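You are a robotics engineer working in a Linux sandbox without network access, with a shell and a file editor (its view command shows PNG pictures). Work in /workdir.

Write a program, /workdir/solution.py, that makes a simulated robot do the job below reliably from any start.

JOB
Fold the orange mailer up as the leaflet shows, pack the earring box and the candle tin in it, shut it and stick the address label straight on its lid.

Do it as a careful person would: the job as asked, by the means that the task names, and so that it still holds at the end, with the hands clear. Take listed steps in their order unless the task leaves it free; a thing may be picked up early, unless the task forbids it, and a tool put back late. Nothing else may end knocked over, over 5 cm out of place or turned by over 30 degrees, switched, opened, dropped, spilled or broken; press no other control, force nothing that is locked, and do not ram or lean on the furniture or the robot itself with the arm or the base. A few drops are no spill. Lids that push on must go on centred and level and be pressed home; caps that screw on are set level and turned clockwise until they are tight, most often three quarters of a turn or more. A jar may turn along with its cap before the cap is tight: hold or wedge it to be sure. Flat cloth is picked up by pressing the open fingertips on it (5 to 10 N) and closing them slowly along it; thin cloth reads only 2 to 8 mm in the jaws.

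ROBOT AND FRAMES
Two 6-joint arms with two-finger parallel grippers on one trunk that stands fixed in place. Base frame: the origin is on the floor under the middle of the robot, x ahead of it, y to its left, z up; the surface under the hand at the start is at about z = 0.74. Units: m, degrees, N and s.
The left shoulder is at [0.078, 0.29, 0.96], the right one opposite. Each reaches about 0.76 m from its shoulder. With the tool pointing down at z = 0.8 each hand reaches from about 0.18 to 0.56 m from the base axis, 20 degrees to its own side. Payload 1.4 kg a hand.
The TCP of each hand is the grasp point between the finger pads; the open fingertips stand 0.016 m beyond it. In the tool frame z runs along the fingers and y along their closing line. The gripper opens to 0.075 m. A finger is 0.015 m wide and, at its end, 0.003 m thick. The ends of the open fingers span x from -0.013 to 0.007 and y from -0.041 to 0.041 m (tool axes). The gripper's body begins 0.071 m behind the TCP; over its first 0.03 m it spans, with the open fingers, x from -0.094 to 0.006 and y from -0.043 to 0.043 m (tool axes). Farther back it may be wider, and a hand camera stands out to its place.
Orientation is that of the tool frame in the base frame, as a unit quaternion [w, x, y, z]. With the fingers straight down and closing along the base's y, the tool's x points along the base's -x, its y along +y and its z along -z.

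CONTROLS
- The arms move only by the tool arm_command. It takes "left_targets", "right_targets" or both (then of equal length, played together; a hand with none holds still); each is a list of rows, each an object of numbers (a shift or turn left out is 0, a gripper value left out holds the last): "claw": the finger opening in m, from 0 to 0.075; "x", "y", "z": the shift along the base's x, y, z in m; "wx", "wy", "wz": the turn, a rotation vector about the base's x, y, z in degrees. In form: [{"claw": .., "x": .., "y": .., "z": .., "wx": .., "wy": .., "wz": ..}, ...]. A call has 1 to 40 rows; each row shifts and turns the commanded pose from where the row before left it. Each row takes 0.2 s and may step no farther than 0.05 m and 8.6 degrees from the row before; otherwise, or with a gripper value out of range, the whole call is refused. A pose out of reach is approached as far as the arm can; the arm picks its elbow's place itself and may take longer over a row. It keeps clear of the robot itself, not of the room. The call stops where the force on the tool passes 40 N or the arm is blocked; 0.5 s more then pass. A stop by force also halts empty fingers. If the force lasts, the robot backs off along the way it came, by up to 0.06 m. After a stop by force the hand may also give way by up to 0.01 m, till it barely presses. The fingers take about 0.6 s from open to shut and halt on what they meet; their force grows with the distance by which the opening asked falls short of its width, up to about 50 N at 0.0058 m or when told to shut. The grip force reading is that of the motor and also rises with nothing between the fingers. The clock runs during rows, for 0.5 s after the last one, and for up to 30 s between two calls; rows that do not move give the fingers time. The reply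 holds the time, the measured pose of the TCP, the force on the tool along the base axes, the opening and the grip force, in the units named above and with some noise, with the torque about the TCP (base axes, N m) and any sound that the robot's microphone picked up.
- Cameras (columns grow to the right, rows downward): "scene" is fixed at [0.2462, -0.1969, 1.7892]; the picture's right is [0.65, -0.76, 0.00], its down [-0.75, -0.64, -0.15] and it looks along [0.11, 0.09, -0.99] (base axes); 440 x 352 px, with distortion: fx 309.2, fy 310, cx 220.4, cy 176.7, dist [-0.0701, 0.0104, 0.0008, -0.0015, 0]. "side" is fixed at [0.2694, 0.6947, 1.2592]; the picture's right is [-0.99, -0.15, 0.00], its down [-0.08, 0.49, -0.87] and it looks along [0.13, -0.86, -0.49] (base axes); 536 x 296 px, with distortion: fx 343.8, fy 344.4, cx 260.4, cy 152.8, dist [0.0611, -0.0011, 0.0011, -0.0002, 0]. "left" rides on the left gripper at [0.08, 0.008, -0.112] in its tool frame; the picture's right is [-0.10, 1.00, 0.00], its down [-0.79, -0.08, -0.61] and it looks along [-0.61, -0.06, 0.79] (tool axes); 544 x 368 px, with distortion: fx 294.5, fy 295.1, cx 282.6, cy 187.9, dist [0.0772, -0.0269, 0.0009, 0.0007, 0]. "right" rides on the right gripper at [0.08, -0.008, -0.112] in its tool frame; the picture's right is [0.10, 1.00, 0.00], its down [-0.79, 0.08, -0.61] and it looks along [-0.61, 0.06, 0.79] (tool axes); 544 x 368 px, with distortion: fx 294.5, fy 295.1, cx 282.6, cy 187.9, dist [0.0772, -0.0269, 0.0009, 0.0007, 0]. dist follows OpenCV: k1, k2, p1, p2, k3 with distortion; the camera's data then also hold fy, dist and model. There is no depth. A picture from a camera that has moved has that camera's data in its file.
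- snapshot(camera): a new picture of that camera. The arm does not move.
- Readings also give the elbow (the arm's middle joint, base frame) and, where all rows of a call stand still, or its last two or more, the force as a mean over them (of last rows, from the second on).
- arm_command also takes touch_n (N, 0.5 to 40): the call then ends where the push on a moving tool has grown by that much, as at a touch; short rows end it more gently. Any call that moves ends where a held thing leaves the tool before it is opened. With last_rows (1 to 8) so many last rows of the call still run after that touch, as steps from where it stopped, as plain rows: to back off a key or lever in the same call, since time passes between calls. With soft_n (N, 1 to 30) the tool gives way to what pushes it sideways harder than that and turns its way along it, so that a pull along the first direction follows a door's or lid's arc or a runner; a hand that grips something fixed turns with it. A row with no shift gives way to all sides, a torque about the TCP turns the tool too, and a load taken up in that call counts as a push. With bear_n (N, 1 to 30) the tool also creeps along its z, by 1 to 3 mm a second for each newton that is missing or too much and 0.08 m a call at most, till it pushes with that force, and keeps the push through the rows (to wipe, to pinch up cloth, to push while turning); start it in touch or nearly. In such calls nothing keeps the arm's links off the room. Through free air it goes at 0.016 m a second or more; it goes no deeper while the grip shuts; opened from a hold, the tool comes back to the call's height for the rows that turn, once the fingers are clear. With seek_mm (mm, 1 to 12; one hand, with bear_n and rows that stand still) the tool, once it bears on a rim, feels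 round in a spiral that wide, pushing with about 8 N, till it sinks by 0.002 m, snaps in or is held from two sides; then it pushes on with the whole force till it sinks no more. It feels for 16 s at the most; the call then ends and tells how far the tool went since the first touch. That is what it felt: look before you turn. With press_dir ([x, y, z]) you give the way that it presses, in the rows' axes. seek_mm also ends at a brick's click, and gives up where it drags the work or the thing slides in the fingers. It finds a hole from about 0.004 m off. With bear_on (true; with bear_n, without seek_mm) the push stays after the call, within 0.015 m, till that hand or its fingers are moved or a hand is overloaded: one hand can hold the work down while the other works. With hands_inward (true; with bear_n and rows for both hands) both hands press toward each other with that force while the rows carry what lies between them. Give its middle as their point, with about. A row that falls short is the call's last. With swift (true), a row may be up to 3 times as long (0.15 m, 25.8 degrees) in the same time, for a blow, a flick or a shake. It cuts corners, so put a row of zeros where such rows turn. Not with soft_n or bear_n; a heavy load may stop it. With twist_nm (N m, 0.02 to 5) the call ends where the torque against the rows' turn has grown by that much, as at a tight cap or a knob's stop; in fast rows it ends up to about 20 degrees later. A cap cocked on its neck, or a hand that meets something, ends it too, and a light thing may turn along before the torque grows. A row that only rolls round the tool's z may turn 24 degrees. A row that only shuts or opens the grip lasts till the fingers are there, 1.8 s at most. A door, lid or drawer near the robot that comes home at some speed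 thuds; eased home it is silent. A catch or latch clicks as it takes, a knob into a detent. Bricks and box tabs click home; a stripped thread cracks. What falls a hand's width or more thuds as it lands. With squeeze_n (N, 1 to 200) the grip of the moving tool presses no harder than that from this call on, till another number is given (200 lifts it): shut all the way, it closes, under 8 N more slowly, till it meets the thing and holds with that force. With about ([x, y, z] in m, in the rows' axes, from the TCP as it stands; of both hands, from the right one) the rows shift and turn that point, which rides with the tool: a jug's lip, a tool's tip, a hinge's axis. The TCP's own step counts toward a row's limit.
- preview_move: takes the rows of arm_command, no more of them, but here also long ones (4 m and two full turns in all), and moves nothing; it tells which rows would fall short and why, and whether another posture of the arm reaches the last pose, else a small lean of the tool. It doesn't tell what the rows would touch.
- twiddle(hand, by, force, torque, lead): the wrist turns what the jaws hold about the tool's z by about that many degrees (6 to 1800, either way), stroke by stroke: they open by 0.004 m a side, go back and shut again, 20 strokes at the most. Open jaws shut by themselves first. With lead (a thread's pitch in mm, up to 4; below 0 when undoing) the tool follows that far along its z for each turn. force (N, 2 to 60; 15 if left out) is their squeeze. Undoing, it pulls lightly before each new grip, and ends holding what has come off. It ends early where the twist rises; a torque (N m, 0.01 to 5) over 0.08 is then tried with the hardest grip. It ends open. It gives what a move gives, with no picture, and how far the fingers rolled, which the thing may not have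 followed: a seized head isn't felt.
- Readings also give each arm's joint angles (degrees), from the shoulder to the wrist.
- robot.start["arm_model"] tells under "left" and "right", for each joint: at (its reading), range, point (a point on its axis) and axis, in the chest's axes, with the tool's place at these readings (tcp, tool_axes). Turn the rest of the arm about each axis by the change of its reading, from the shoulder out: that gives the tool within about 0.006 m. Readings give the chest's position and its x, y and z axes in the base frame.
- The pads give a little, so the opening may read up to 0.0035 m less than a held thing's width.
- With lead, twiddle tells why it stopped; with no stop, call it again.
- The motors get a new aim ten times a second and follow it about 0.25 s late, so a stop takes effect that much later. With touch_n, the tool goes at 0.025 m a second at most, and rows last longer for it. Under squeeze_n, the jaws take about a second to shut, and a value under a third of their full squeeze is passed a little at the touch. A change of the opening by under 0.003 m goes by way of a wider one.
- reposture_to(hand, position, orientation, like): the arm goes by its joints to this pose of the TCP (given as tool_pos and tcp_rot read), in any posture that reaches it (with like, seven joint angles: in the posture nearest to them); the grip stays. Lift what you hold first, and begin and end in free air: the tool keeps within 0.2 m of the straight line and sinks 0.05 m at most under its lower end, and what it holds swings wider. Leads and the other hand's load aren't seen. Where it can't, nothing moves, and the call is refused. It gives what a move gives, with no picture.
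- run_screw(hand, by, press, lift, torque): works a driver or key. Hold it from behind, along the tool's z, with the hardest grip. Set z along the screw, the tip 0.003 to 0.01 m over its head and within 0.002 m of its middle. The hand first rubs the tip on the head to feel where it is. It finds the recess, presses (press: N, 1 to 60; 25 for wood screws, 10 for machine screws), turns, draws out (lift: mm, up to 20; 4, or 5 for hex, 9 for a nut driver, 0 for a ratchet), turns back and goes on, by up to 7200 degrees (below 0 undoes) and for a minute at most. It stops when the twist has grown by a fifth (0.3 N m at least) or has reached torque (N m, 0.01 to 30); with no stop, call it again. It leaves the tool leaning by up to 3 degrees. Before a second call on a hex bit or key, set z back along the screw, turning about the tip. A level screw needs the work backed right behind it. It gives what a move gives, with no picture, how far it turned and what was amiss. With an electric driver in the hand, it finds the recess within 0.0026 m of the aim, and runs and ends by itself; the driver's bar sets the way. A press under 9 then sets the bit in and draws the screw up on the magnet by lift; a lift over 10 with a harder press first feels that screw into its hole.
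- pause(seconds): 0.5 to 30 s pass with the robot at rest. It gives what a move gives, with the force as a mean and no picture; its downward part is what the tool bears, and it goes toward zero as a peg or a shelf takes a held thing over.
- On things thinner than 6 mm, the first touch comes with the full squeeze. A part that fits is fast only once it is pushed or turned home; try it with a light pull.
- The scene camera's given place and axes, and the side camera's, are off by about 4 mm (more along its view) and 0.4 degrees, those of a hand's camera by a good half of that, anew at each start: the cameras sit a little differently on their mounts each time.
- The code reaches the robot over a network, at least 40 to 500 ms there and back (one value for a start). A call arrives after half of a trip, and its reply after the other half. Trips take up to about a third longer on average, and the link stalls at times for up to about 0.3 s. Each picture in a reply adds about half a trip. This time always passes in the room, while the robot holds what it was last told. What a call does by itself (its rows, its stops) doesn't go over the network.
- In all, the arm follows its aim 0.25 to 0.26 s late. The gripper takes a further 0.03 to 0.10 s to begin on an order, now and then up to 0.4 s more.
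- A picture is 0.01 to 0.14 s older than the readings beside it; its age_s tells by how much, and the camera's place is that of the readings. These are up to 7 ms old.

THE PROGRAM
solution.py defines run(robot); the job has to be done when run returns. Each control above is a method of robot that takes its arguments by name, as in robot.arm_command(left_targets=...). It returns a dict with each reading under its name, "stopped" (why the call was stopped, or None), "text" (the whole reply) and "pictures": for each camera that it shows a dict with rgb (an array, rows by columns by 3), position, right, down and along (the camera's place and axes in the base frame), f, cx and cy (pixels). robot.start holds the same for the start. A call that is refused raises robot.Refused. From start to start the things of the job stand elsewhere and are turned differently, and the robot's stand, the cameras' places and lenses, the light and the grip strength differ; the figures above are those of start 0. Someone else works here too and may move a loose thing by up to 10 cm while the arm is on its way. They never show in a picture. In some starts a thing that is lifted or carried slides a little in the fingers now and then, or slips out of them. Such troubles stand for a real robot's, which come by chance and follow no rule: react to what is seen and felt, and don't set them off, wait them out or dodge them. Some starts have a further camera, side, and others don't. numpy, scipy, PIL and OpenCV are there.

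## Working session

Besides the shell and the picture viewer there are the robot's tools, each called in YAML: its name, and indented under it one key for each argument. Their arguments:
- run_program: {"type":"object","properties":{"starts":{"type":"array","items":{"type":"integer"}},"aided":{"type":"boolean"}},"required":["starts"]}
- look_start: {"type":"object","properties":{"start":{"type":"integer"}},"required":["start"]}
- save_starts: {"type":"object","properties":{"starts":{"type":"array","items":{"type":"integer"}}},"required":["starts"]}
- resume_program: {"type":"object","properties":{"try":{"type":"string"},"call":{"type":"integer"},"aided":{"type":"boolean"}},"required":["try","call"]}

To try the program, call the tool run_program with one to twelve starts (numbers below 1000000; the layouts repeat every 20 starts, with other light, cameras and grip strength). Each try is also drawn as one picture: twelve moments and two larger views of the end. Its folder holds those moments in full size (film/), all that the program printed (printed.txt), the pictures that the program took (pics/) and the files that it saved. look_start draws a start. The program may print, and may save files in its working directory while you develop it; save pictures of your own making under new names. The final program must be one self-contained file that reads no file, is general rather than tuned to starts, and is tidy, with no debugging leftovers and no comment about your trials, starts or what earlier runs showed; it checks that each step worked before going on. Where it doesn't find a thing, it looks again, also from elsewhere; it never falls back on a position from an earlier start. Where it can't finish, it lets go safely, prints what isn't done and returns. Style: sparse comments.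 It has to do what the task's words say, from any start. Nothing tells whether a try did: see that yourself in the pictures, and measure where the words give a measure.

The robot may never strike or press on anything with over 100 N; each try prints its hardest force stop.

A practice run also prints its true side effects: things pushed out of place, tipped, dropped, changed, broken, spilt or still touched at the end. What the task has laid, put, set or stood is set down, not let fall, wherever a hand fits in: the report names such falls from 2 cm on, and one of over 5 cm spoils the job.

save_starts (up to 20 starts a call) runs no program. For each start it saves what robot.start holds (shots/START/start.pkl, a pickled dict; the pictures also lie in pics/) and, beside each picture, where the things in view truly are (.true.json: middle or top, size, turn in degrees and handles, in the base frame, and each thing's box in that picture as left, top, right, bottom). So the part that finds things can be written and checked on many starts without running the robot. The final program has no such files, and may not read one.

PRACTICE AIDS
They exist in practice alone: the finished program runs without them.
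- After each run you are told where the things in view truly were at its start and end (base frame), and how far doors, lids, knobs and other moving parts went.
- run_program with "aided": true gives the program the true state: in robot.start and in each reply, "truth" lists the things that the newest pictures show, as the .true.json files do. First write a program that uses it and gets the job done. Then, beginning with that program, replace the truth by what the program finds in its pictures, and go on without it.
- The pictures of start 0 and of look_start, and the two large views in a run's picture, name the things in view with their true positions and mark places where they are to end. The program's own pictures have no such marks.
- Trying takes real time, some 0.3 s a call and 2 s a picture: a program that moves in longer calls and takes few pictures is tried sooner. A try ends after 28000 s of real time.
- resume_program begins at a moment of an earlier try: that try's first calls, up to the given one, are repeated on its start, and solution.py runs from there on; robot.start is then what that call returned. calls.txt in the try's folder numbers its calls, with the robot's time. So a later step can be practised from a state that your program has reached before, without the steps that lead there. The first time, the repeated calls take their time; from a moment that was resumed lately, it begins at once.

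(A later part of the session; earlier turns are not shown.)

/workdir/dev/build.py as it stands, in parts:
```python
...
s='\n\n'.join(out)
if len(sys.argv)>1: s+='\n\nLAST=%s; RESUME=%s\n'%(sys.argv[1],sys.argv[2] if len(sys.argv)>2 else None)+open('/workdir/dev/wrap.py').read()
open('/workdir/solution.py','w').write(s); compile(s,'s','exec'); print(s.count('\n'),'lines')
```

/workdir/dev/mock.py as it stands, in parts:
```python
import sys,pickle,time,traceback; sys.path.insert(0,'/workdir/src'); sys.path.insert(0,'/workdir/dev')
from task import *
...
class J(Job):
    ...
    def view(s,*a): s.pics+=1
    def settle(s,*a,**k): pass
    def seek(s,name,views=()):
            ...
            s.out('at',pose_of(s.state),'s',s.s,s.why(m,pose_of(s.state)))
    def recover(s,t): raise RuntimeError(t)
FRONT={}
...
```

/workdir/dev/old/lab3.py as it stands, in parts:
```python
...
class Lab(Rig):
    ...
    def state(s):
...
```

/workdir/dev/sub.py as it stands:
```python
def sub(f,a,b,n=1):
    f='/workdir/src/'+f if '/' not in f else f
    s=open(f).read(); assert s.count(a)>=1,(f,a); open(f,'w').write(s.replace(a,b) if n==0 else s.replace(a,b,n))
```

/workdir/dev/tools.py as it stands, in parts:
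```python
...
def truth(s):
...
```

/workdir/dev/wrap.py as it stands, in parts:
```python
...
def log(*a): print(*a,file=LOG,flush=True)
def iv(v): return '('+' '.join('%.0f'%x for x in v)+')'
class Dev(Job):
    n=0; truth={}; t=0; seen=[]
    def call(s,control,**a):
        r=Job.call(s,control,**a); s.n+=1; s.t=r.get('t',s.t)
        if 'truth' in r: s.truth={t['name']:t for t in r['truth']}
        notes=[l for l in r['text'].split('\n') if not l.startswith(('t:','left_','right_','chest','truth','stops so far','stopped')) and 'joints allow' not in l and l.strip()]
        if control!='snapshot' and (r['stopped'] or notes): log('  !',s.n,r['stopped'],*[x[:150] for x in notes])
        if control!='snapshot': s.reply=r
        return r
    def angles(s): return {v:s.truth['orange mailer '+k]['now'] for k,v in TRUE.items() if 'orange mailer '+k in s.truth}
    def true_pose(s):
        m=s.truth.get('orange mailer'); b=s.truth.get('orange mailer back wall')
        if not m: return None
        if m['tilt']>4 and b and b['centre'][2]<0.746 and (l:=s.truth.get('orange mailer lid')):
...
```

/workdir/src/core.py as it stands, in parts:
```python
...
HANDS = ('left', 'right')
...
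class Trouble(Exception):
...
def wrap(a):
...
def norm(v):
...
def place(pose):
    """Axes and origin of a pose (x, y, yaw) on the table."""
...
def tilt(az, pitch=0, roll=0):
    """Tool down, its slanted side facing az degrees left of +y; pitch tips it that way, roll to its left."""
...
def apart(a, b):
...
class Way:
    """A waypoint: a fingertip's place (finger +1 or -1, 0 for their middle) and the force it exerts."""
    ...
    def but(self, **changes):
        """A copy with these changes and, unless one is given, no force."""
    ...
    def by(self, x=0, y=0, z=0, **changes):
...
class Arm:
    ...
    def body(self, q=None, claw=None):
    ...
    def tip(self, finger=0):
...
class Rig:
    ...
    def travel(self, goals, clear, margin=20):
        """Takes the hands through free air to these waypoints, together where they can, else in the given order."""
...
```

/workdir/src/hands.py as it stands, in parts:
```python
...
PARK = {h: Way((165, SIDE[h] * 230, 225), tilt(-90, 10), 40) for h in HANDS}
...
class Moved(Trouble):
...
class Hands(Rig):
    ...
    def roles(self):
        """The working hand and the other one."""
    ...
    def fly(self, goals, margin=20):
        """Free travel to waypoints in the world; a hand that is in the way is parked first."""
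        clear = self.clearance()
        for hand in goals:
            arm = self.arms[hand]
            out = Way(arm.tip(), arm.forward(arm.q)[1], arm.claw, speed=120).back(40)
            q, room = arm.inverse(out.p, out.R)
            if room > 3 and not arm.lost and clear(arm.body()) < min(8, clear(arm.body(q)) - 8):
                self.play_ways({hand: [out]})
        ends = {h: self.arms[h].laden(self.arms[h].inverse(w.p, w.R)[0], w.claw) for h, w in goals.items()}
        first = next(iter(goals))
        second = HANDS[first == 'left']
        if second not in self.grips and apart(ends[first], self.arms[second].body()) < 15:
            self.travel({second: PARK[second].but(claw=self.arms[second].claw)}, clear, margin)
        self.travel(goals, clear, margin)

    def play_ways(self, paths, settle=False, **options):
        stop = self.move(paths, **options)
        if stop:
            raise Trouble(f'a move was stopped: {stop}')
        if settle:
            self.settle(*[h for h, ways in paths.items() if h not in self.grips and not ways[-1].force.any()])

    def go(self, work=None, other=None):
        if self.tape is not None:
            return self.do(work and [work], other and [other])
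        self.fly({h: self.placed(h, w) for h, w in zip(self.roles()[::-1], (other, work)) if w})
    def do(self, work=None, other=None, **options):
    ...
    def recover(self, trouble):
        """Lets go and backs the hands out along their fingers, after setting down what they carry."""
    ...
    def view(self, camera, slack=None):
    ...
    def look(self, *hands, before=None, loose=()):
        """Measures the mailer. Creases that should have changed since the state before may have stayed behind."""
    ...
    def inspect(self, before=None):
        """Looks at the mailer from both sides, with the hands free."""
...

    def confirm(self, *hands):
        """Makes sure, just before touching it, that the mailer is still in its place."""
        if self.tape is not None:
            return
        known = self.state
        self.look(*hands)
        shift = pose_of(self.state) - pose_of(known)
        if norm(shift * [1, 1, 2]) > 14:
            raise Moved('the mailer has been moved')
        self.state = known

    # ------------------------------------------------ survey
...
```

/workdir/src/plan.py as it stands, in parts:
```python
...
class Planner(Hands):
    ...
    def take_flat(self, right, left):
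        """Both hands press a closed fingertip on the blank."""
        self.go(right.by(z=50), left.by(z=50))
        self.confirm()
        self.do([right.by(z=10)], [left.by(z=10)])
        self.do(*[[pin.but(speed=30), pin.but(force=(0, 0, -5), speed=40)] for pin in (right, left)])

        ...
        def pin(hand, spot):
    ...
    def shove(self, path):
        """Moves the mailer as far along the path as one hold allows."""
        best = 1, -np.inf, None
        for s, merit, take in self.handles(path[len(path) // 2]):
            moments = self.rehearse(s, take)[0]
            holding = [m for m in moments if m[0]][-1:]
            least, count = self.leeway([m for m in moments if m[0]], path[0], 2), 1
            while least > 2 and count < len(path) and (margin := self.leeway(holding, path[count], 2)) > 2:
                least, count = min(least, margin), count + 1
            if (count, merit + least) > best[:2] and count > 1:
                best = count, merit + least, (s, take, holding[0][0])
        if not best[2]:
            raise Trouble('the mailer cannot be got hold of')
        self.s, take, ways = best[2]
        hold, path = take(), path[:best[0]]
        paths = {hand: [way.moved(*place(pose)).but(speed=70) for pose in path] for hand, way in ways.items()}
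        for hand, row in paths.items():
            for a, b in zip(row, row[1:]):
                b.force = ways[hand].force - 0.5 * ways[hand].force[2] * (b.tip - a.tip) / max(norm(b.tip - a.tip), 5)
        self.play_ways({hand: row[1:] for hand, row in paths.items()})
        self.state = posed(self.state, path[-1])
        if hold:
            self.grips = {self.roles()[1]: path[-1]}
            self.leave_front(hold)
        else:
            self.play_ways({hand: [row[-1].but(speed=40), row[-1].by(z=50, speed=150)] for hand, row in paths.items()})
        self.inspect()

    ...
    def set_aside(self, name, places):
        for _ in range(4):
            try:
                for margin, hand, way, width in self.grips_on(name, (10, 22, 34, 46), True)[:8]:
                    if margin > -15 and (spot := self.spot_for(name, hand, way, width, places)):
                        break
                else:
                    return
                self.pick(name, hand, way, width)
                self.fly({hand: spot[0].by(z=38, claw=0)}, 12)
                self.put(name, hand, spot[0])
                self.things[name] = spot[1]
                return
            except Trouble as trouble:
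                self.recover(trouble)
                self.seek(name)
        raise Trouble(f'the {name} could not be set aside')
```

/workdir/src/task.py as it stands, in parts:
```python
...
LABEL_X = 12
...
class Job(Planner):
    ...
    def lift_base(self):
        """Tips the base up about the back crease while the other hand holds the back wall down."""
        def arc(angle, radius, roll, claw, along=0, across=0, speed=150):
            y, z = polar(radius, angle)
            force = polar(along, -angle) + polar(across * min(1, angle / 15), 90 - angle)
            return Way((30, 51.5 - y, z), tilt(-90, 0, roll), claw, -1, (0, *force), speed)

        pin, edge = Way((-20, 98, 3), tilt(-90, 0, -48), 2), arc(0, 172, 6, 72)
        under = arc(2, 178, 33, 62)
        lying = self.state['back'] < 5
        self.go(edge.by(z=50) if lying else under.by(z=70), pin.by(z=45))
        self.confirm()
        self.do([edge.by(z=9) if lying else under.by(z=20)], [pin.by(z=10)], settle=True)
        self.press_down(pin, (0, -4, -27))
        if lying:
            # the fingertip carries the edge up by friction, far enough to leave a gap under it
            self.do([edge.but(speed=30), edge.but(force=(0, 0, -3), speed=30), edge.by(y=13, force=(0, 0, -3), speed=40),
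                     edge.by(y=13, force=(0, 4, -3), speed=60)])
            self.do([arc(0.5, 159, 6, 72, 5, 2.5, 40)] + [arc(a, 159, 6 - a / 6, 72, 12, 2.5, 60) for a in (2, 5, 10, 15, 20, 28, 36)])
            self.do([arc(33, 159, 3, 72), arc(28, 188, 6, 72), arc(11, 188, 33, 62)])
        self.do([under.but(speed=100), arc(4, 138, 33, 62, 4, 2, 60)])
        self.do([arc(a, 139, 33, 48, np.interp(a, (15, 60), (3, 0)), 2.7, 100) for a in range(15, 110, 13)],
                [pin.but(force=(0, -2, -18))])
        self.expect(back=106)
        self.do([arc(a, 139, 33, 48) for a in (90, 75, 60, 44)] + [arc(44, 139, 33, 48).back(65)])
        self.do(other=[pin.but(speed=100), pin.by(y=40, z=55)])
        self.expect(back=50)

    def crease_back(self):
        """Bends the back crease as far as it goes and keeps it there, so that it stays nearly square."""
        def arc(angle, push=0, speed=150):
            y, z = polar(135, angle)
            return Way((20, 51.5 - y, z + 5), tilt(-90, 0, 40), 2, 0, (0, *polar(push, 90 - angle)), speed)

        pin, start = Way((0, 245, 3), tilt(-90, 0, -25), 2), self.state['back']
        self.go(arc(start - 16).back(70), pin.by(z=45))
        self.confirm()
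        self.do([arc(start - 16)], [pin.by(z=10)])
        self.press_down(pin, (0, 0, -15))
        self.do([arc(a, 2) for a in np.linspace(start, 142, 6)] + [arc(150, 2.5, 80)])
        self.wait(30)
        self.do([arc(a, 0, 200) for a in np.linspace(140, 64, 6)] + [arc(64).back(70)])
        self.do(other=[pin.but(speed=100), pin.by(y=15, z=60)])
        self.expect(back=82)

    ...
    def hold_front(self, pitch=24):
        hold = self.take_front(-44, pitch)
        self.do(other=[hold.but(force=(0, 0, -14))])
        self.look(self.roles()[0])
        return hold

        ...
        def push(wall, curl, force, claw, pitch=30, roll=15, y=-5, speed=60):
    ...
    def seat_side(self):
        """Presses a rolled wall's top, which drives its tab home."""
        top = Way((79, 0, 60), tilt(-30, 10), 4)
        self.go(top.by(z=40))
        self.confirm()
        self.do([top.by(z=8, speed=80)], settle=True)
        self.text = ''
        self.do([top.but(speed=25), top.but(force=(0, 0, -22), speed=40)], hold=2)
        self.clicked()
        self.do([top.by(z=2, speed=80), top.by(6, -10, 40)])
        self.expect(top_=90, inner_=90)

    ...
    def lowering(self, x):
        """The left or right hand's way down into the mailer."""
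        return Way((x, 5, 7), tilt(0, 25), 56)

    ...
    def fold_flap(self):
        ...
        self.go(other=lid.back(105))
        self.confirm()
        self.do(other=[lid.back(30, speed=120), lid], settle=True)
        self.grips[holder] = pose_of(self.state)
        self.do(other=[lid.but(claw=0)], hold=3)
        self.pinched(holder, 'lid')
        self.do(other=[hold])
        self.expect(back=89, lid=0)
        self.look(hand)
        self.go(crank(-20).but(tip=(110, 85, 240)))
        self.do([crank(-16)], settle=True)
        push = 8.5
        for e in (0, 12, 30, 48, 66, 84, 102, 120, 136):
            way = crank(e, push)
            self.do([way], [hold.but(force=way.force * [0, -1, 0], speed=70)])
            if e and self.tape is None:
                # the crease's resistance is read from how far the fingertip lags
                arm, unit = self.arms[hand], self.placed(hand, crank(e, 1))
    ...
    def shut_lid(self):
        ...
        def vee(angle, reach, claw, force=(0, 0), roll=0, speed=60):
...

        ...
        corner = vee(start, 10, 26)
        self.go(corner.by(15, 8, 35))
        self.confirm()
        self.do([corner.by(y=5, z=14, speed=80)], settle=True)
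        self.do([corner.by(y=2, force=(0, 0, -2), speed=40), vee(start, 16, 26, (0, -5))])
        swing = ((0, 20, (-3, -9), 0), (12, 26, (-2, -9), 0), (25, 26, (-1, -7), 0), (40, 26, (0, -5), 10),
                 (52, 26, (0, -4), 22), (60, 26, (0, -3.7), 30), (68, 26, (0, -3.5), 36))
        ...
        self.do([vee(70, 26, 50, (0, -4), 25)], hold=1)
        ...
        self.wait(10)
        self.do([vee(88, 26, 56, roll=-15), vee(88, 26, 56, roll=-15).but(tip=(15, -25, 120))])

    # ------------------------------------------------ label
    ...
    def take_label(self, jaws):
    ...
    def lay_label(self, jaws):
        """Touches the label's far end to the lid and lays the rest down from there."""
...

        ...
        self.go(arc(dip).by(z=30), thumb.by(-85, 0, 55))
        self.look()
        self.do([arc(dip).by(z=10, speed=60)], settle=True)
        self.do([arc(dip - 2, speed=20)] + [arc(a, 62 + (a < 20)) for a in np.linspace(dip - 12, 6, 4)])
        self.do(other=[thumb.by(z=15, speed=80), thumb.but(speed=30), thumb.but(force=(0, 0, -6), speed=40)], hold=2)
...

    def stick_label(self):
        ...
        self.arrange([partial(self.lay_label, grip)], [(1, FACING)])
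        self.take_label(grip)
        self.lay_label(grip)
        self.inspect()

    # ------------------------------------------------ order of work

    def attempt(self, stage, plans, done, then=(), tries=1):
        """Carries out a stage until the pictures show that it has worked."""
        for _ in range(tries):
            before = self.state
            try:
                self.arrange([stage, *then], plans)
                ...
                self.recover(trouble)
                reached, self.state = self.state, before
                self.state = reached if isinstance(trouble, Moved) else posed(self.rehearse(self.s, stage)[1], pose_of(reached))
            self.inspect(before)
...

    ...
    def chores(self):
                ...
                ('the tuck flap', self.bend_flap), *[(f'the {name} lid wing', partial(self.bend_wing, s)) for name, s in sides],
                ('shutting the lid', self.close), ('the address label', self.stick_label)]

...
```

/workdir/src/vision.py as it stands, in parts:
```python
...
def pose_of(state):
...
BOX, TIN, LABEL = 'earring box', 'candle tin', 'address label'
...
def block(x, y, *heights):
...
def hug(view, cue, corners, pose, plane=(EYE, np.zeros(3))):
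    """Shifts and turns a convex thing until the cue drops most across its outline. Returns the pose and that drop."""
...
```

```bash
cd /workdir; sed -n '/== 10/,$p' runs/063_start3/log.txt | cut -c1-210; grep -n "click" runs/063_start3/log.txt
```

```text
== 10 packing the earring box call 295 t 514 cpu 2
  SHOVE 295 (419 12 -90) (400 0 -70)
  LOOK 297 (423 8 -89)  F89 B91 o+90 t+90 i+90 f+92 b+86 o-90 t-88 i-92 f-94 b-91 | true (-4 -9 -1) F90 B90 L-0 t+83 f-89 b-89 o-90 t-94 i-85 | cpu 0.1
    300 l(-44 -53 19) e(-0 -0 -1) F(-1 0 1) o46.1 | (0 -5 -0) L-0
    301 l(-44 -52 19) e(-0 -0 0) F(-2 -2 1) o2.3 | (1 -7 -0) 
    302 l(-11 -83 19) e(-1 -1 1) F(-2 -1 1) o2.3 | (13 -26 20) 
  ! 303 None left hand out of reach, approached as far as the arm can: row 2 (row 2: the arm would meet the other arm; short by 0.005 m and 0.0 degrees)
  ! 305 None left hand out of reach, approached as far as the arm can: row 1 (row 1: the arm would meet the other arm; short by 0.005 m and 0.0 degrees)
  ! 307 None left hand out of reach, approached as far as the arm can: row 1 (row 1: the arm would meet the other arm; short by 0.004 m and 1.0 degrees)
    308 l(-44 -57 19) e(0 2 0) F(-1 -0 0) o38.1 | (-1 -7 0) 
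    309 l(-54 -60 90) e(-1 0 1) F(0 -0 -1) o38.1 | (-1 -7 0) 
  LOOK 315 l r (398 0 -70)  F88 B90 o+90 t+90 i+90 f+92 b+86 o-90 t-88 i-92 f-94 b-91 | true (-1 -5 0) F90 f+89 b+89 o+90 t+83 i+96 o-90 t-94 | cpu 0.5
  AT 315 (398 0 -70) s -1 leeway 29
    321 l(-241 218 29) e(2 -1 1) F(-0 -1 1) o65.2 | (-1 -5 0) 
    322 l(-237 230 4) e(0 -5 0) F(-1 -2 0) o65.2 | (-1 -5 0) 
    323 l(-237 230 4) e(1 -2 1) F(-0 -2 0) o39.1 | (-1 -5 0) 
    324 l(-237 230 42) e(-0 -6 -1) F(1 -1 -2) o39.1 | (-1 -5 0) 
    327 l(30 5 67) e(-1 -0 0) F(-0 -1 0) o39.1 | (-1 -5 0) t3 
    330 l(30 5 27) e(0 1 -1) F(-1 -1 1) o39.1 | (-1 0 0) 
    331 l(30 5 7) e(-1 -1 1) F(2 1 3) o39.1 | (-1 1 0) L-3
    332 l(30 5 7) e(-0 0 1) F(-2 0 1) o48.1 | (-0 2 1) 
    333 l(30 -12 98) e(1 -1 -0) F(2 1 -0) o48.1 | (-0 2 1) 
  LOOK 339 l r (407 2 -69)  F90 B89 o+90 t+90 i+90 f+92 b+86 o-90 t-88 i-92 f-94 b-91 | true (-2 -6 0) f+89 o+90 t+83 i+96 f-89 o-90 t-94 i-85 | cpu 0.4
  SEEK 340 earring box (416 -27 20) (410 -26 11 21 0)
== 11 packing the candle tin call 340 t 574 cpu 5
  AT 340 (407 2 -69) s -1 leeway 30
    346 l(-429 82 29) e(1 -2 -2) F(1 -2 -0) o72.2 | (-2 -6 0) 
    347 l(-431 94 4) e(1 -4 -1) F(1 -3 2) o72.2 | (-2 -6 0) 
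    348 l(-431 94 4) e(0 1 -0) F(1 -0 -0) o45.6 | (-2 -6 0) 
    349 l(-431 94 42) e(1 -2 1) F(-1 1 -2) o45.6 | (-2 -6 0) 
    351 l(-30 5 67) e(-2 -1 -3) F(-0 -0 0) o45.6 | (-2 -6 0) 
    354 l(-30 5 27) e(-3 -2 -1) F(-0 -0 1) o45.6 | (-2 -2 0) 
    355 l(-30 5 7) e(-2 -2 0) F(-2 -1 3) o45.6 | (-2 -1 0) 
    356 l(-30 5 7) e(-2 -1 0) F(-2 -1 0) o55.0 | (-4 -0 -1) 
    357 l(-30 -12 98) e(0 -1 3) F(-1 1 -2) o55.0 | (-3 1 -1) 
  LOOK 363 l r (412 6 -70)  F90 B88 o+90 t+90 i+90 f+92 b+86 o-90 t-88 i-92 f-94 b-91 | true (-1 -6 0) f+89 o+90 t+83 i+96 o-90 t-94 i-85 | cpu 0.5
  SEEK 364 candle tin (401 32 -17) (394 33 11 -5 0)
== 12 the tuck flap call 364 t 608 cpu 7
  SHOVE 364 (412 6 -70) (440 60 -90)
  LOOK 366 (411 7 -70)  F90 B88 o+90 t+90 i+90 f+92 b+86 o-90 t-88 i-92 f-94 b-91 | true (-0 -5 0) F90 B89 f+89 b+89 o+90 t+83 i+96 | cpu 0.2
    368 r(44 -52 30) e(1 1 -1) F(0 0 0) o46.1 | (-1 -6 0) 
    369 r(44 -52 30) e(1 0 -1) F(0 -1 1) o2.5 | (-0 -5 0) 
    370 r(-17 -19 30) e(1 -1 0) F(1 -3 2) o2.5 | (-41 39 -20) 
    371 r(44 -57 30) e(1 0 -2) F(-2 2 -1) o38.3 | (2 -6 0) 
    372 r(86 -60 88) e(2 2 0) F(-2 1 -1) o38.3 | (2 -6 0) 
  LOOK 377 l r (440 59 -90)  F89 B88 o+90 t+90 i+90 f+92 b+86 o-90 t-88 i-92 f-94 b-91 | true (1 -6 0) F90 B89 f+89 b+89 o+90 t+83 i+96 | cpu 0.5
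  AT 377 (440 59 -90) s 1 leeway 24
  LOOK 379 (440 54 -90)  F89 B88 o+90 t+90 i+90 f+92 b+86 o-90 t-88 i-92 f-94 b-91 | true (-4 -6 -0) F90 f+89 b+89 o+90 t+83 i+96 t-94 | cpu 0.1
    382 l(-42 55 120) e(1 -0 -1) F(0 -0 0) o39.8 | (1 -6 0) 
    383 l(-42 55 120) e(1 -0 -1) F(-1 -0 1) o2.2 | (1 -4 0) L0
    384 l(-42 53 120) e(1 1 -1) F(-1 4 -1) o2.2 | (1 -5 0) 
  LOOK 386 r (441 58 -90)  F89 B89 o+90 t+90 i+90 f+92 b+86 o-90 t-88 i-92 f-94 b-91 | true (-0 -6 -0) B89 f+89 t+83 b-89 o-90 t-94 i-85 | cpu 0.4
    390 r(25 70 202) e(-0 1 -0) F(0 0 1) o1.0 | (-0 -6 -0) 
    391 r(25 58 205) e(-4 -10 -5)r(-2 0 1) F(1 10 1) o1.1 l(-43 52 120) e(-1 10 4)r(4 -0 -0) F(-0 -4 -1) o2.0 | (1 9 -0) t3 T14
    392 r(25 49 205) e(-3 -6 -7) F(0 4 0) o1.0 l(-43 52 120) e(-0 9 4)r(4 -0 -1) F(1 -6 -2) o2.0 | (1 8 -1) t3 T17
    393 r(25 36 202) e(-2 0 -6) F(-0 10 2) o1.0 l(-43 52 120) e(1 6 3)r(4 -0 -1) F(-1 -4 -2) o2.0 | (1 4 -2) t3 L3 T22
    394 r(25 24 194) e(-1 0 -9) F(-0 8 4) o1.1 l(-43 52 120) e(1 3 0)r(3 1 -2) F(-1 -4 -3) o2.0 | (-1 -2 -2) T41
    395 r(25 16 184) e(1 -6 -16)r(-2 -2 0) F(-0 -0 4) o1.3 l(-43 52 120) e(1 3 0)r(3 1 -1) F(-0 -1 -2) o2.0 | (-1 -2 -2) T80
    396 r(25 11 171) e(6 -12 -29)r(-4 -3 -0) F(-1 0 2) o1.3 l(-43 52 120) e(2 4 0)r(2 1 -0) F(-1 5 -1) o2.0 | (1 -2 -0) T108
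    397 r(25 10 158) e(7 -8 -21)r(-3 -2 -0) F(-1 -2 2) o1.3 l(-43 52 120) e(3 2 -0) F(-1 4 -1) o2.0 | (1 -2 -0) T114
    398 r(25 13 145) e(5 -8 -11)r(-3 -1 1) F(0 -2 4) o1.4 l(-43 52 120) e(1 2 -1) F(-1 4 -2) o2.0 | (-1 -1 1) 
    399 r(25 20 135) e(1 -6 -2)r(-2 0 2) F(3 -4 6) o1.4 l(-43 52 120) e(-4 7 -1)r(1 1 1) F(-2 4 -2) o2.0 | (-5 5 2) T117
    401 r(120 -0 200) e(2 2 1) F(-2 4 -0) o1.3 l(-43 52 120) e(-1 4 0) F(-0 -1 -1) o2.0 | (-3 -1 1) T69
    402 l(-43 52 120) e(-1 4 2) F(0 -0 -1) o29.8 | (-3 -1 1) 
    403 l(-124 52 187) e(-1 1 -1) F(-0 -1 -0) o29.8 | (-3 -1 1) 
  LOOK 408 l r (447 60 -89)  F88 B89 T70 o+90 t+90 i+90 f+92 b+86 o-90 t-88 i-92 f-94 b-91 | true (-1 -7 0) T69 f+89 t+83 f-89 b-89 o-90 t-94 i-85 | cpu 1.3
== 13 the right lid wing call 408 t 688 cpu 10
  AT 408 (447 60 -89) s 1 leeway 27
  LOOK 410 (446 57 -89)  F88 B89 T70 o+90 t+90 i+90 f+92 b+86 o-90 t-88 i-92 f-94 b-91 | true (-4 -6 -0) F90 T69 t+83 f-89 b-89 o-90 t-94 i-85 | cpu 0.2
    412 l(-44 -53 30) e(0 1 -1) F(0 -0 2) o45.8 | (-1 -7 0) 
    413 l(-44 -52 30) e(1 1 -0) F(-0 -2 1) o2.0 | (-1 -6 0) 
    414 l(-44 -52 30) e(-2 1 -2) F(-1 -1 14) o2.0 | (-1 -6 0) 
  LOOK 416 r (447 59 -89)  F98 B89 T69 o+90 t+90 i+90 f+92 b+86 o-90 t-88 i-92 f-94 b-91 | true (-2 -6 -0) F90 B89 f+89 i+96 f-89 b-89 o-90 t-94 i-85 | cpu 0.3
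    419 r(93 76 105) e(-1 -1 -1) F(-0 5 -2) o2.0 | (-1 -6 -0) 
    420 r(36 40 108) e(2 9 13)r(2 1 -1) F(3 -4 1) o2.1 | (-1 -6 -0) L-5 w+156
    422 r(135 -25 130) e(-0 4 6)r(2 1 -0) F(-0 2 -1) o2.2 | (-2 -5 -0) B84 w+92
    423 l(-45 -57 30) e(-1 -0 -2) F(-1 3 -1) o38.1 | (-2 -5 -0) 
    424 l(-87 -60 88) e(-1 1 -0) F(0 -2 -2) o38.1 | (-2 -5 -0) 
  LOOK 430 l r (448 62 -89)  F94 B85 T68 o+90 t+90 i+90 f+92 b+86 w+96 o-90 t-88 i-92 f-94 b-91 | true (1 -6 -0) T69 f+89 o+90 t+83 i+96 w+92 f-89 o-90 t-94 i-85 | cpu 0.9
== 14 the left lid wing call 430 t 734 cpu 12
  SHOVE 430 (448 62 -89) (400 20 -90)
  LOOK 432 (448 61 -88)  F94 B84 T68 o+90 t+90 i+90 f+92 b+86 w+96 o-90 t-88 i-92 f-94 b-91 | true (-0 -6 -1) F90 L-1 T69 f+89 b+89 o+90 t+83 i+96 w+92 t-94 | cpu 0.1
    433 r(44 -50 30) e(-0 -1 -1) F(0 1 1) o45.9 | (1 -6 -0) L-1
    434 r(44 -52 30) e(0 1 -2) F(-1 1 0) o2.2 | (1 -5 1) 
    435 r(84 -102 30) e(0 -1 -2) F(-1 2 0) o2.2 | (42 -55 -0) 
    436 r(44 -57 30) e(2 -2 -3) F(-1 2 -0) o38.2 | (1 -6 1) 
    437 r(73 -60 96) e(2 -3 -2) F(-1 1 -1) o38.2 | (1 -6 1) 
  LOOK 442 l r (400 20 -89)  F89 B84 T68 o+90 t+90 i+90 f+92 b+86 w+93 o-90 t-88 i-92 f-94 b-91 | true (1 -6 0) T69 f+89 t+83 i+96 w+92 f-89 o-90 t-94 i-86 | cpu 0.7
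  AT 442 (400 20 -89) s -1 leeway 27
  LOOK 444 (399 20 -89)  F89 B84 T68 o+90 t+90 i+90 f+92 b+86 w+93 o-90 t-88 i-92 f-94 b-91 | true (1 -5 0) F90 T69 f+89 b+89 o+90 t+83 i+96 w+92 t-94 | cpu 0.2
    447 r(44 -53 30) e(-21 20 19)r(5 5 1) F(-1 -1 11) o46.0 | (-41 19 1) t+94 i+85
    448 r(44 -52 30) e(-19 16 17)r(4 4 1) F(-1 -1 11) o2.6 | (-35 14 0) t5 
    449 r(44 -52 30) e(-16 13 13)r(3 4 1) F(-0 -1 24) o2.3 | (-35 14 0) t5 
  LOOK 451 l (415 53 -89)  F85 B86 T72 o+90 t+90 i+90 f+92 b+86 w+93 o-90 t-88 i-92 f-94 b-91 | true (-2 -2 0) t5 F91 B85 T69 f+89 b+89 o+89 t+94 i+85 w+92 | cpu 0.7
    455 l(-93 82 105) e(1 -1 0) F(-0 3 -1) o1.2 | (-2 -2 0) t5 
    456 l(-36 46 108) e(-2 2 6)r(1 -1 1) F(-1 -1 -0) o1.3 | (-2 -1 -1) t5 L-4 w-168
    458 l(-135 -25 130) e(2 -1 5) F(2 2 -2) o1.3 | (-2 -1 0) t4 w-100
    459 r(77 -73 30) e(-17 12 14)r(3 4 1) F(-2 1 9) o38.4 | (-0 -1 1) 
    460 r(119 -76 88) e(15 -18 -18)r(-4 -3 -1) F(-1 1 -2) o38.4 | (58 -36 4) L-0
  LOOK 466 l r (386 -3 -85)  F90 B85 T68 o+90 t+90 i+90 f+92 b+86 w+88 o-90 t-88 i-92 f-94 b-91 w-102 | true (1 -6 0) T69 f+89 t+95 w+91 f-90 b-89 o-90 t-94 i-86 w-100 | cpu 1.4
== 15 shutting the lid call 466 t 797 cpu 16
  SHOVE 466 (386 -3 -85) (400 20 -50)
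  LOOK 469 (385 -6 -85)  F90 B85 T68 o+90 t+90 i+90 f+92 b+86 w+89 o-90 t-88 i-92 f-94 b-91 w-102 | true (-1 -5 -0) F91 B85 T69 t+95 f-90 b-89 o-90 t-94 i-86 w-100 | cpu 0.2
    472 l(-44 -52 30) e(1 -1 0) F(0 0 1) o46.0 | (1 -6 0) 
    473 l(-44 -52 30) e(1 -2 0) F(-0 0 3) o1.9 | (0 -8 0) 
    474 l(-28 -52 30) e(1 -2 1) F(-1 -1 0) o1.9 | (-19 7 34) 
    475 l(-44 -57 30) e(-1 -1 0) F(1 1 -0) o38.1 | (-3 -9 -1) 
    476 l(-73 -60 96) e(0 -0 2) F(1 1 -1) o38.1 | (-3 -9 -1) 
  LOOK 482 l r (397 17 -51)  F91 B85 T72 o+90 t+90 i+90 f+92 b+86 w+89 o-90 t-88 i-92 f-94 b-91 w-101 | true (-3 -5 -0) T69 f+89 t+95 w+91 f-89 b-89 o-90 t-94 i-86 w-100 | cpu 0.7
  AT 482 (397 17 -51) s -1 leeway 30
  LOOK 484 (397 18 -51)  F91 B86 T72 o+90 t+90 i+90 f+92 b+86 w+90 o-90 t-88 i-92 f-94 b-91 w-101 | true (-3 -6 -0) B85 T69 f+89 t+95 w+91 b-89 o-90 t-94 i-86 w-100 | cpu 0.2
    487 l(-15 70 163) e(2 0 2) F(-2 -0 1) o26.0 | (4 -3 -0) T93
    488 l(-15 65 143) e(1 -5 7) F(-3 -2 11) o26.1 | (4 -3 -0) L14 T116
    489 l(-15 -12 88) e(-1 -2 -7) F(2 -1 3) o26.9 | (1 4 -0) B89 L78 T112
    490 l(-15 -13 86) e(-3 7 -1)r(2 0 1) F(-0 -1 3) o49.8 | (-0 3 -0) F85 L72 T98
    491 l(-15 -18 59) e(-4 11 3)r(3 0 1) F(-4 -0 16) o55.7 | (-2 -12 5) L93 T86
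    493 l(-15 -25 120) e(-4 1 -7) F(-0 0 -1) o55.7 | (-1 -13 5) 
  LOOK 498 l r (393 10 -47)  F87 B92 L93 T84 o+90 t+90 i+90 f+92 b+86 w+90 o-90 t-88 i-92 f-94 b-91 w-90 | true (-5 -5 1) F85 B90 L93 T87 f+89 t+94 f-89 b-89 o-90 t-94 i-86 w-100 | cpu 1.6
== 16 the address label call 498 t 858 cpu 21
  AT 498 (393 10 -47) s 1 leeway 30
  SEEK 505 address label (507 -368 -58) (501 -370 75 -57 0)
    509 r(343 -226 76) e(-1 -1 -2) F(-0 -2 1) o22.0 | (-5 -5 1) 
    511 r(348 -201 76) e(0 -0 1) F(-0 -1 1) o22.0 | (-5 -5 1) 
    512 r(348 -201 76) e(6 4 10)r(1 -1 -0) F(-1 -2 2) o0.2 | (-5 -5 1) 
    513 r(339 -246 136) e(1 -1 3) F(3 2 -1) o0.2 | (-5 -5 1) 
  LOOK 516 (395 7 -47)  F87 B91 L93 T84 o+90 t+90 i+90 f+92 b+86 w+90 o-90 t-88 i-92 f-94 b-91 w-90 | true (-8 -5 1) F85 B90 L93 T87 t+94 w+91 f-89 b-89 o-90 t-94 i-86 w-100 | cpu 0.1
    519 r(12 -2 117) e(1 1 -0) F(0 -0 1) o0.2 | (-8 -5 1) 
    520 r(12 -23 67) e(-1 5 4) F(-0 -0 1) o0.2 | (-8 -5 1) 
    521 l(7 27 60) e(1 0 5) F(-1 1 10) o1.3 | (-7 -6 1) 
    522 r(12 -23 67) e(-0 4 3) F(-0 -0 2) o12.2 | (-7 -6 1) 
    523 r(52 -80 122) e(-1 4 4) F(-1 -0 -0) o12.2 | (-7 -6 1) 
    525 l(-38 12 110) e(1 1 1) F(2 0 -1) o1.3 | (-6 -4 1) 
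  LOOK 531 l r (395 9 -46)  F87 B91 L93 T84 o+90 t+90 i+90 f+92 b+86 w+90 o-90 t-88 i-92 f-94 b-91 w-90 | true (-4 -5 -0) F85 L92 T87 f+89 t+94 w+91 f-89 b-89 o-90 t-94 i-86 w-100 | cpu 0.3
END 531 925.6
24:  ! 285 None heard: click
```

View /workdir/runs/063_start3/film.png

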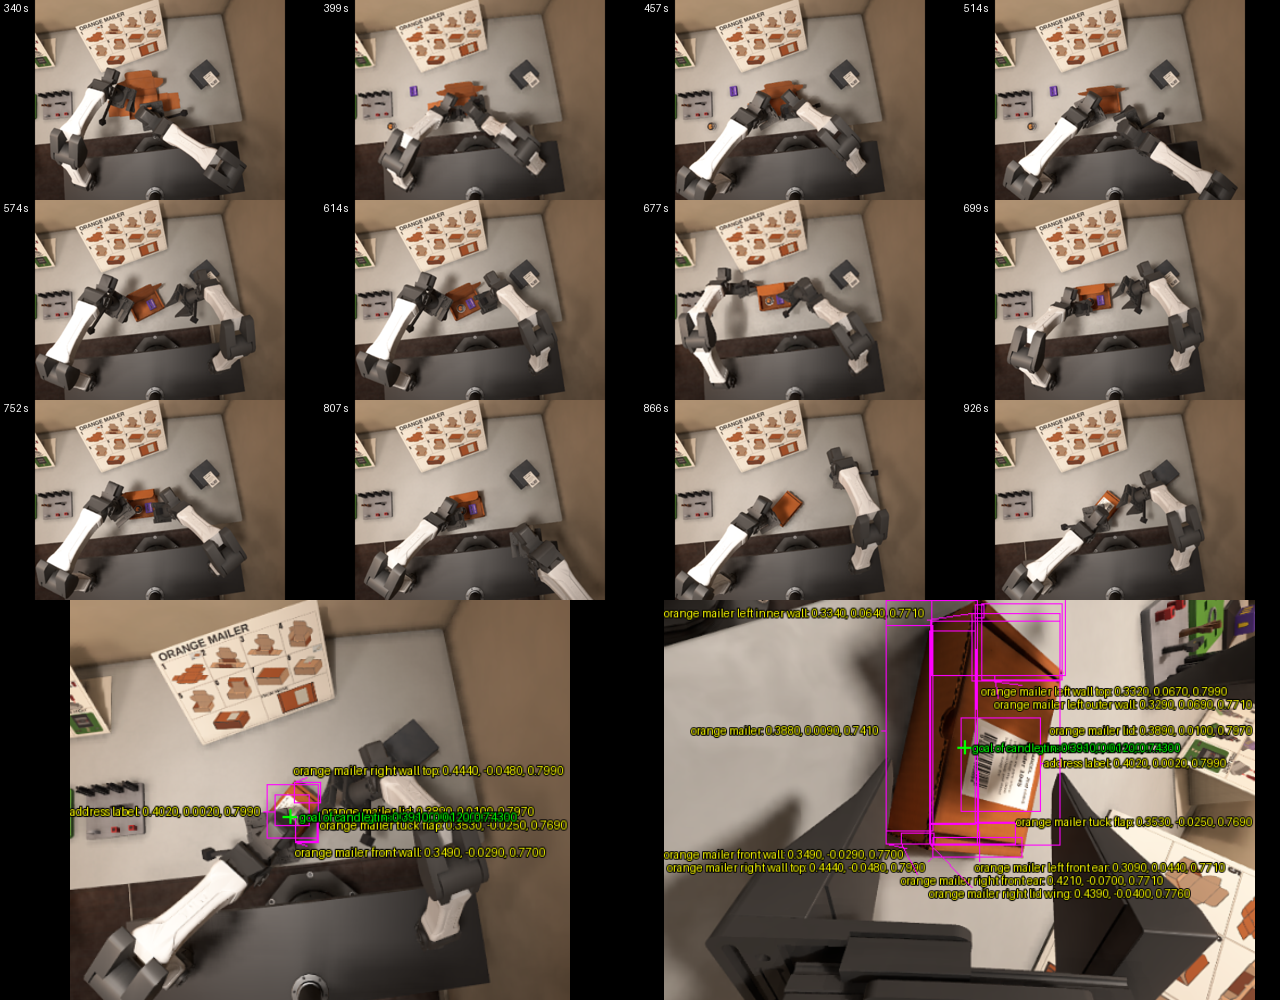

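```bash
cd /workdir
cat > /tmp/e.py <<'E'
import sys; sys.path.insert(0,'/workdir/dev')
from sub import sub
sub('hands.py','''        if settle:
            self.settle(*[h for h, ways in paths.items() if h not in self.grips and not ways[-1].force.any()])
''','''        if settle:
            free = {h: ways[-1] for h, ways in paths.items() if h not in self.grips and not ways[-1].force.any()}
            if any(norm(self.arms[h].tip(way.finger) - way.tip) > 12 for h, way in free.items()):
                raise Moved('a hand has met something on its way')
            self.settle(*free)
''')
sub('hands.py',"apart(ends[first], self.arms[second].body()) < 15:\n            self.travel({second: PARK[second].but(claw=self.arms[second].claw)}, clear, margin)",
 "apart(ends[first], self.arms[second].body()) < (15 if second in goals else 40):\n            self.travel({second: PARK[second].but(claw=self.arms[second].claw)}, clear, margin)")
sub('hands.py','''    def play_ways(self''','''    def park(self, *hands):
        if self.tape is None:
            self.fly({h: PARK[h] for h in hands})

    def play_ways(self''')
sub('hands.py','''    def confirm(self, *hands):
        """Makes sure, just before touching it, that the mailer is still in its place."""''','''    def confirm(self, *hands):
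        """Makes sure that the mailer is still in its place. With a hand's view, its new measures are kept."""''')
sub('hands.py','''        self.look(*hands)
        shift = pose_of(self.state) - pose_of(known)
        if norm(shift * [1, 1, 2]) > 14:
            raise Moved('the mailer has been moved')
        self.state = known
''','''        self.look(*hands)
        shift = pose_of(self.state) - pose_of(known)
        if np.hypot(norm(shift[:2]), 2 * wrap(shift[2])) > 15:
            raise Moved('the mailer has been moved')
        self.state = self.state if hands else known
''')
sub('plan.py','''        self.s, take, ways = best[2]
''','''        self.s, take, ways = best[2]
        if len(ways) < 2:
            self.park(self.roles()[0])
''')
sub('plan.py','''        self.do([right.by(z=10)], [left.by(z=10)])
''','''        self.do([right.by(z=12)], [left.by(z=12)])
        self.confirm()
''')
sub('task.py','''[pin.by(z=10)], settle=True)
''','''[pin.by(z=10)], settle=True)
        self.confirm()
''')
sub('task.py','''        self.do([arc(start - 16)], [pin.by(z=10)])
''','''        self.do([arc(start - 16)], [pin.by(z=10)])
        self.confirm()
''')
sub('task.py',"        self.look(self.roles()[0])\n        return hold","        self.confirm(self.roles()[0])\n        return hold")
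sub('task.py',"        self.look(hand)\n","        self.confirm(hand)\n")
sub('task.py',"Way((x, 5, 7), tilt(0, 25), 56)","Way((x, 1, 7), tilt(0, 27), 56)")
sub('task.py','''        self.go(top.by(z=40))''','''        self.park(self.roles()[1])
        self.go(top.by(z=40))''')
sub('task.py','''        self.go(corner.by(15, 8, 35))''','''        self.park(self.roles()[1])
        self.go(corner.by(15, 8, 35))''')
sub('task.py','''        self.do([corner.by(y=5, z=14, speed=80)], settle=True)
''','''        self.do([corner.by(y=5, z=14, speed=80)], settle=True)
        self.confirm()
''')
sub('task.py','''        self.do([vee(88, 26, 56, roll=-15), vee(88, 26, 56, roll=-15).but(tip=(15, -25, 120))])
''','''        # the outer finger squares the front wall, which the flap has pushed out on its way in
        self.do([vee(91, 26, claw, (0, -9), -15) for claw in (50, 44, 38, 34, 30)], hold=3)
        self.do([vee(91, 26, claw, (0, -5), -15) for claw in (36, 42, 48)]
                + [vee(88, 26, 48, roll=-15), vee(88, 26, 48, roll=-15).but(tip=(15, -25, 120))])
''')
sub('task.py','''        self.lay_label(grip)
        self.inspect()
''','''        for _ in range(4):
            try:
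                return self.lay_label(grip), self.check_label()
            except Moved as trouble:
                print(trouble)
                self.inspect()
        raise Trouble('the mailer does not stay in its place')

    def check_label(self):
        self.inspect()
        R, t = place(pose_of(self.state))
        expected = np.r_[(R @ (LABEL_X, 4, 0) + t)[:2], self.state['yaw']]
        pose, drop = max((hug(view, -view.orange / 0.15, block(56, 76, 60), expected) for view in map(self.view, HANDS)),
                         key=lambda found: found[1])
        skew = wrap(pose[2] - expected[2])
        print('label', ((place(pose)[1] - t) @ R).round(), skew, drop)
        if drop < 0.45 or abs(skew) > 6:
            raise Trouble('the label is not seen lying straight on the lid')
''')
sub('task.py','''        self.look()
        self.do([arc(dip).by(z=10, speed=60)], settle=True)
''','''        self.confirm()
        self.do([arc(dip).by(z=12, speed=60)], settle=True)
        self.confirm()
''')
sub('task.py','''        self.take_label(grip)
''','''        self.take_label(grip)
        self.view('right')
''')
sub('task.py',"then=(), tries=1)","then=(), tries=3)")
sub('task.py','''        for _ in range(tries):
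            before = self.state
            try:''','''        while tries > 0:
            before, tries = self.state, tries - 1
            try:''')
sub('task.py','''                reached, self.state = self.state, before
''','''                reached, self.state, tries = self.state, before, tries + 0.6 * isinstance(trouble, Moved)
''')
sub('task.py',"('the address label', self.stick_label)]","('the address label', self.stick_label),\n                ('clearing the hands', partial(self.park, *HANDS))]")
sub('/workdir/dev/wrap.py',"        if control!='snapshot': s.reply=r\n","""        if control!='snapshot': s.reply=r
        now={k:np.array(t['centre'][:2])*1000 for k,t in s.truth.items() if k in('orange mailer',BOX,TIN)}
        for k,p in now.items():
            if k in s.was and norm(p-s.was[k])>25 and not s.grips and not any(a.load or a.push.any() for a in s.arms.values()): log('  JUMP',s.n,k,iv(p-s.was[k]))
        s.was={**s.was,**now}
""")
sub('/workdir/dev/wrap.py',"n=0; truth={};","n=0; was={}; truth={};")
sub('/workdir/dev/mock.py',"    def settle(s","    def check_label(s): pass\n    def settle(s")
sub('/workdir/dev/mock.py',"    def recover(s,t)","    def play_ways(s,p,settle=False,**k): Job.play_ways(s,p,**k)\n    def recover(s,t)")
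E
python /tmp/e.py; (OMP_NUM_THREADS=1 python dev/mock.py 0 1 2 3 & OMP_NUM_THREADS=1 python dev/mock.py 4 5 6 7; wait); python dev/build.py 17
```

```text
4 front 327 ppss30 30 30 s30 30 30 30 30 p30 p21 29 25 s29 29  | t 698 calls 285 pics 92 cpu 8 bad 0
0 front 207 pps30 30 30 s30 30 s30 30 30 p30 p22 30 25 s30 30  | t 704 calls 285 pics 91 cpu 9 bad 0
5 front 171 ps30 30 30 s30 s30 s30 30 30 p30 p21 27 25 29 29  | t 677 calls 274 pics 90 cpu 8 bad 0
1 front 324 pss30 30 30 s23 s30 s20 s30 30 p30 p21 s23 s30 s20 20  | t 753 calls 319 pics 111 cpu 13 bad 0
6 front 207 pps30 30 30 s30 s30 s27 30 28 p28 ps30 30 30 s29 29  | t 723 calls 302 pics 99 cpu 11 bad 0
2 front 264 s25 28 28 s30 16 s30 p30 30 p30 ps30 30 s30 30 30  | t 704 calls 285 pics 94 cpu 14 bad 0
7 front 219 pps30 30 30 s30 30 15 30 30 p30 p21 29 25 s30 30  | t 688 calls 279 pics 87 cpu 10 bad 0
3 front 168 ps30 30 30 s30 29 s30 30 30 p30 p21 29 25 s30 30  | t 681 calls 275 pics 90 cpu 8 bad 0
2142 lines
```

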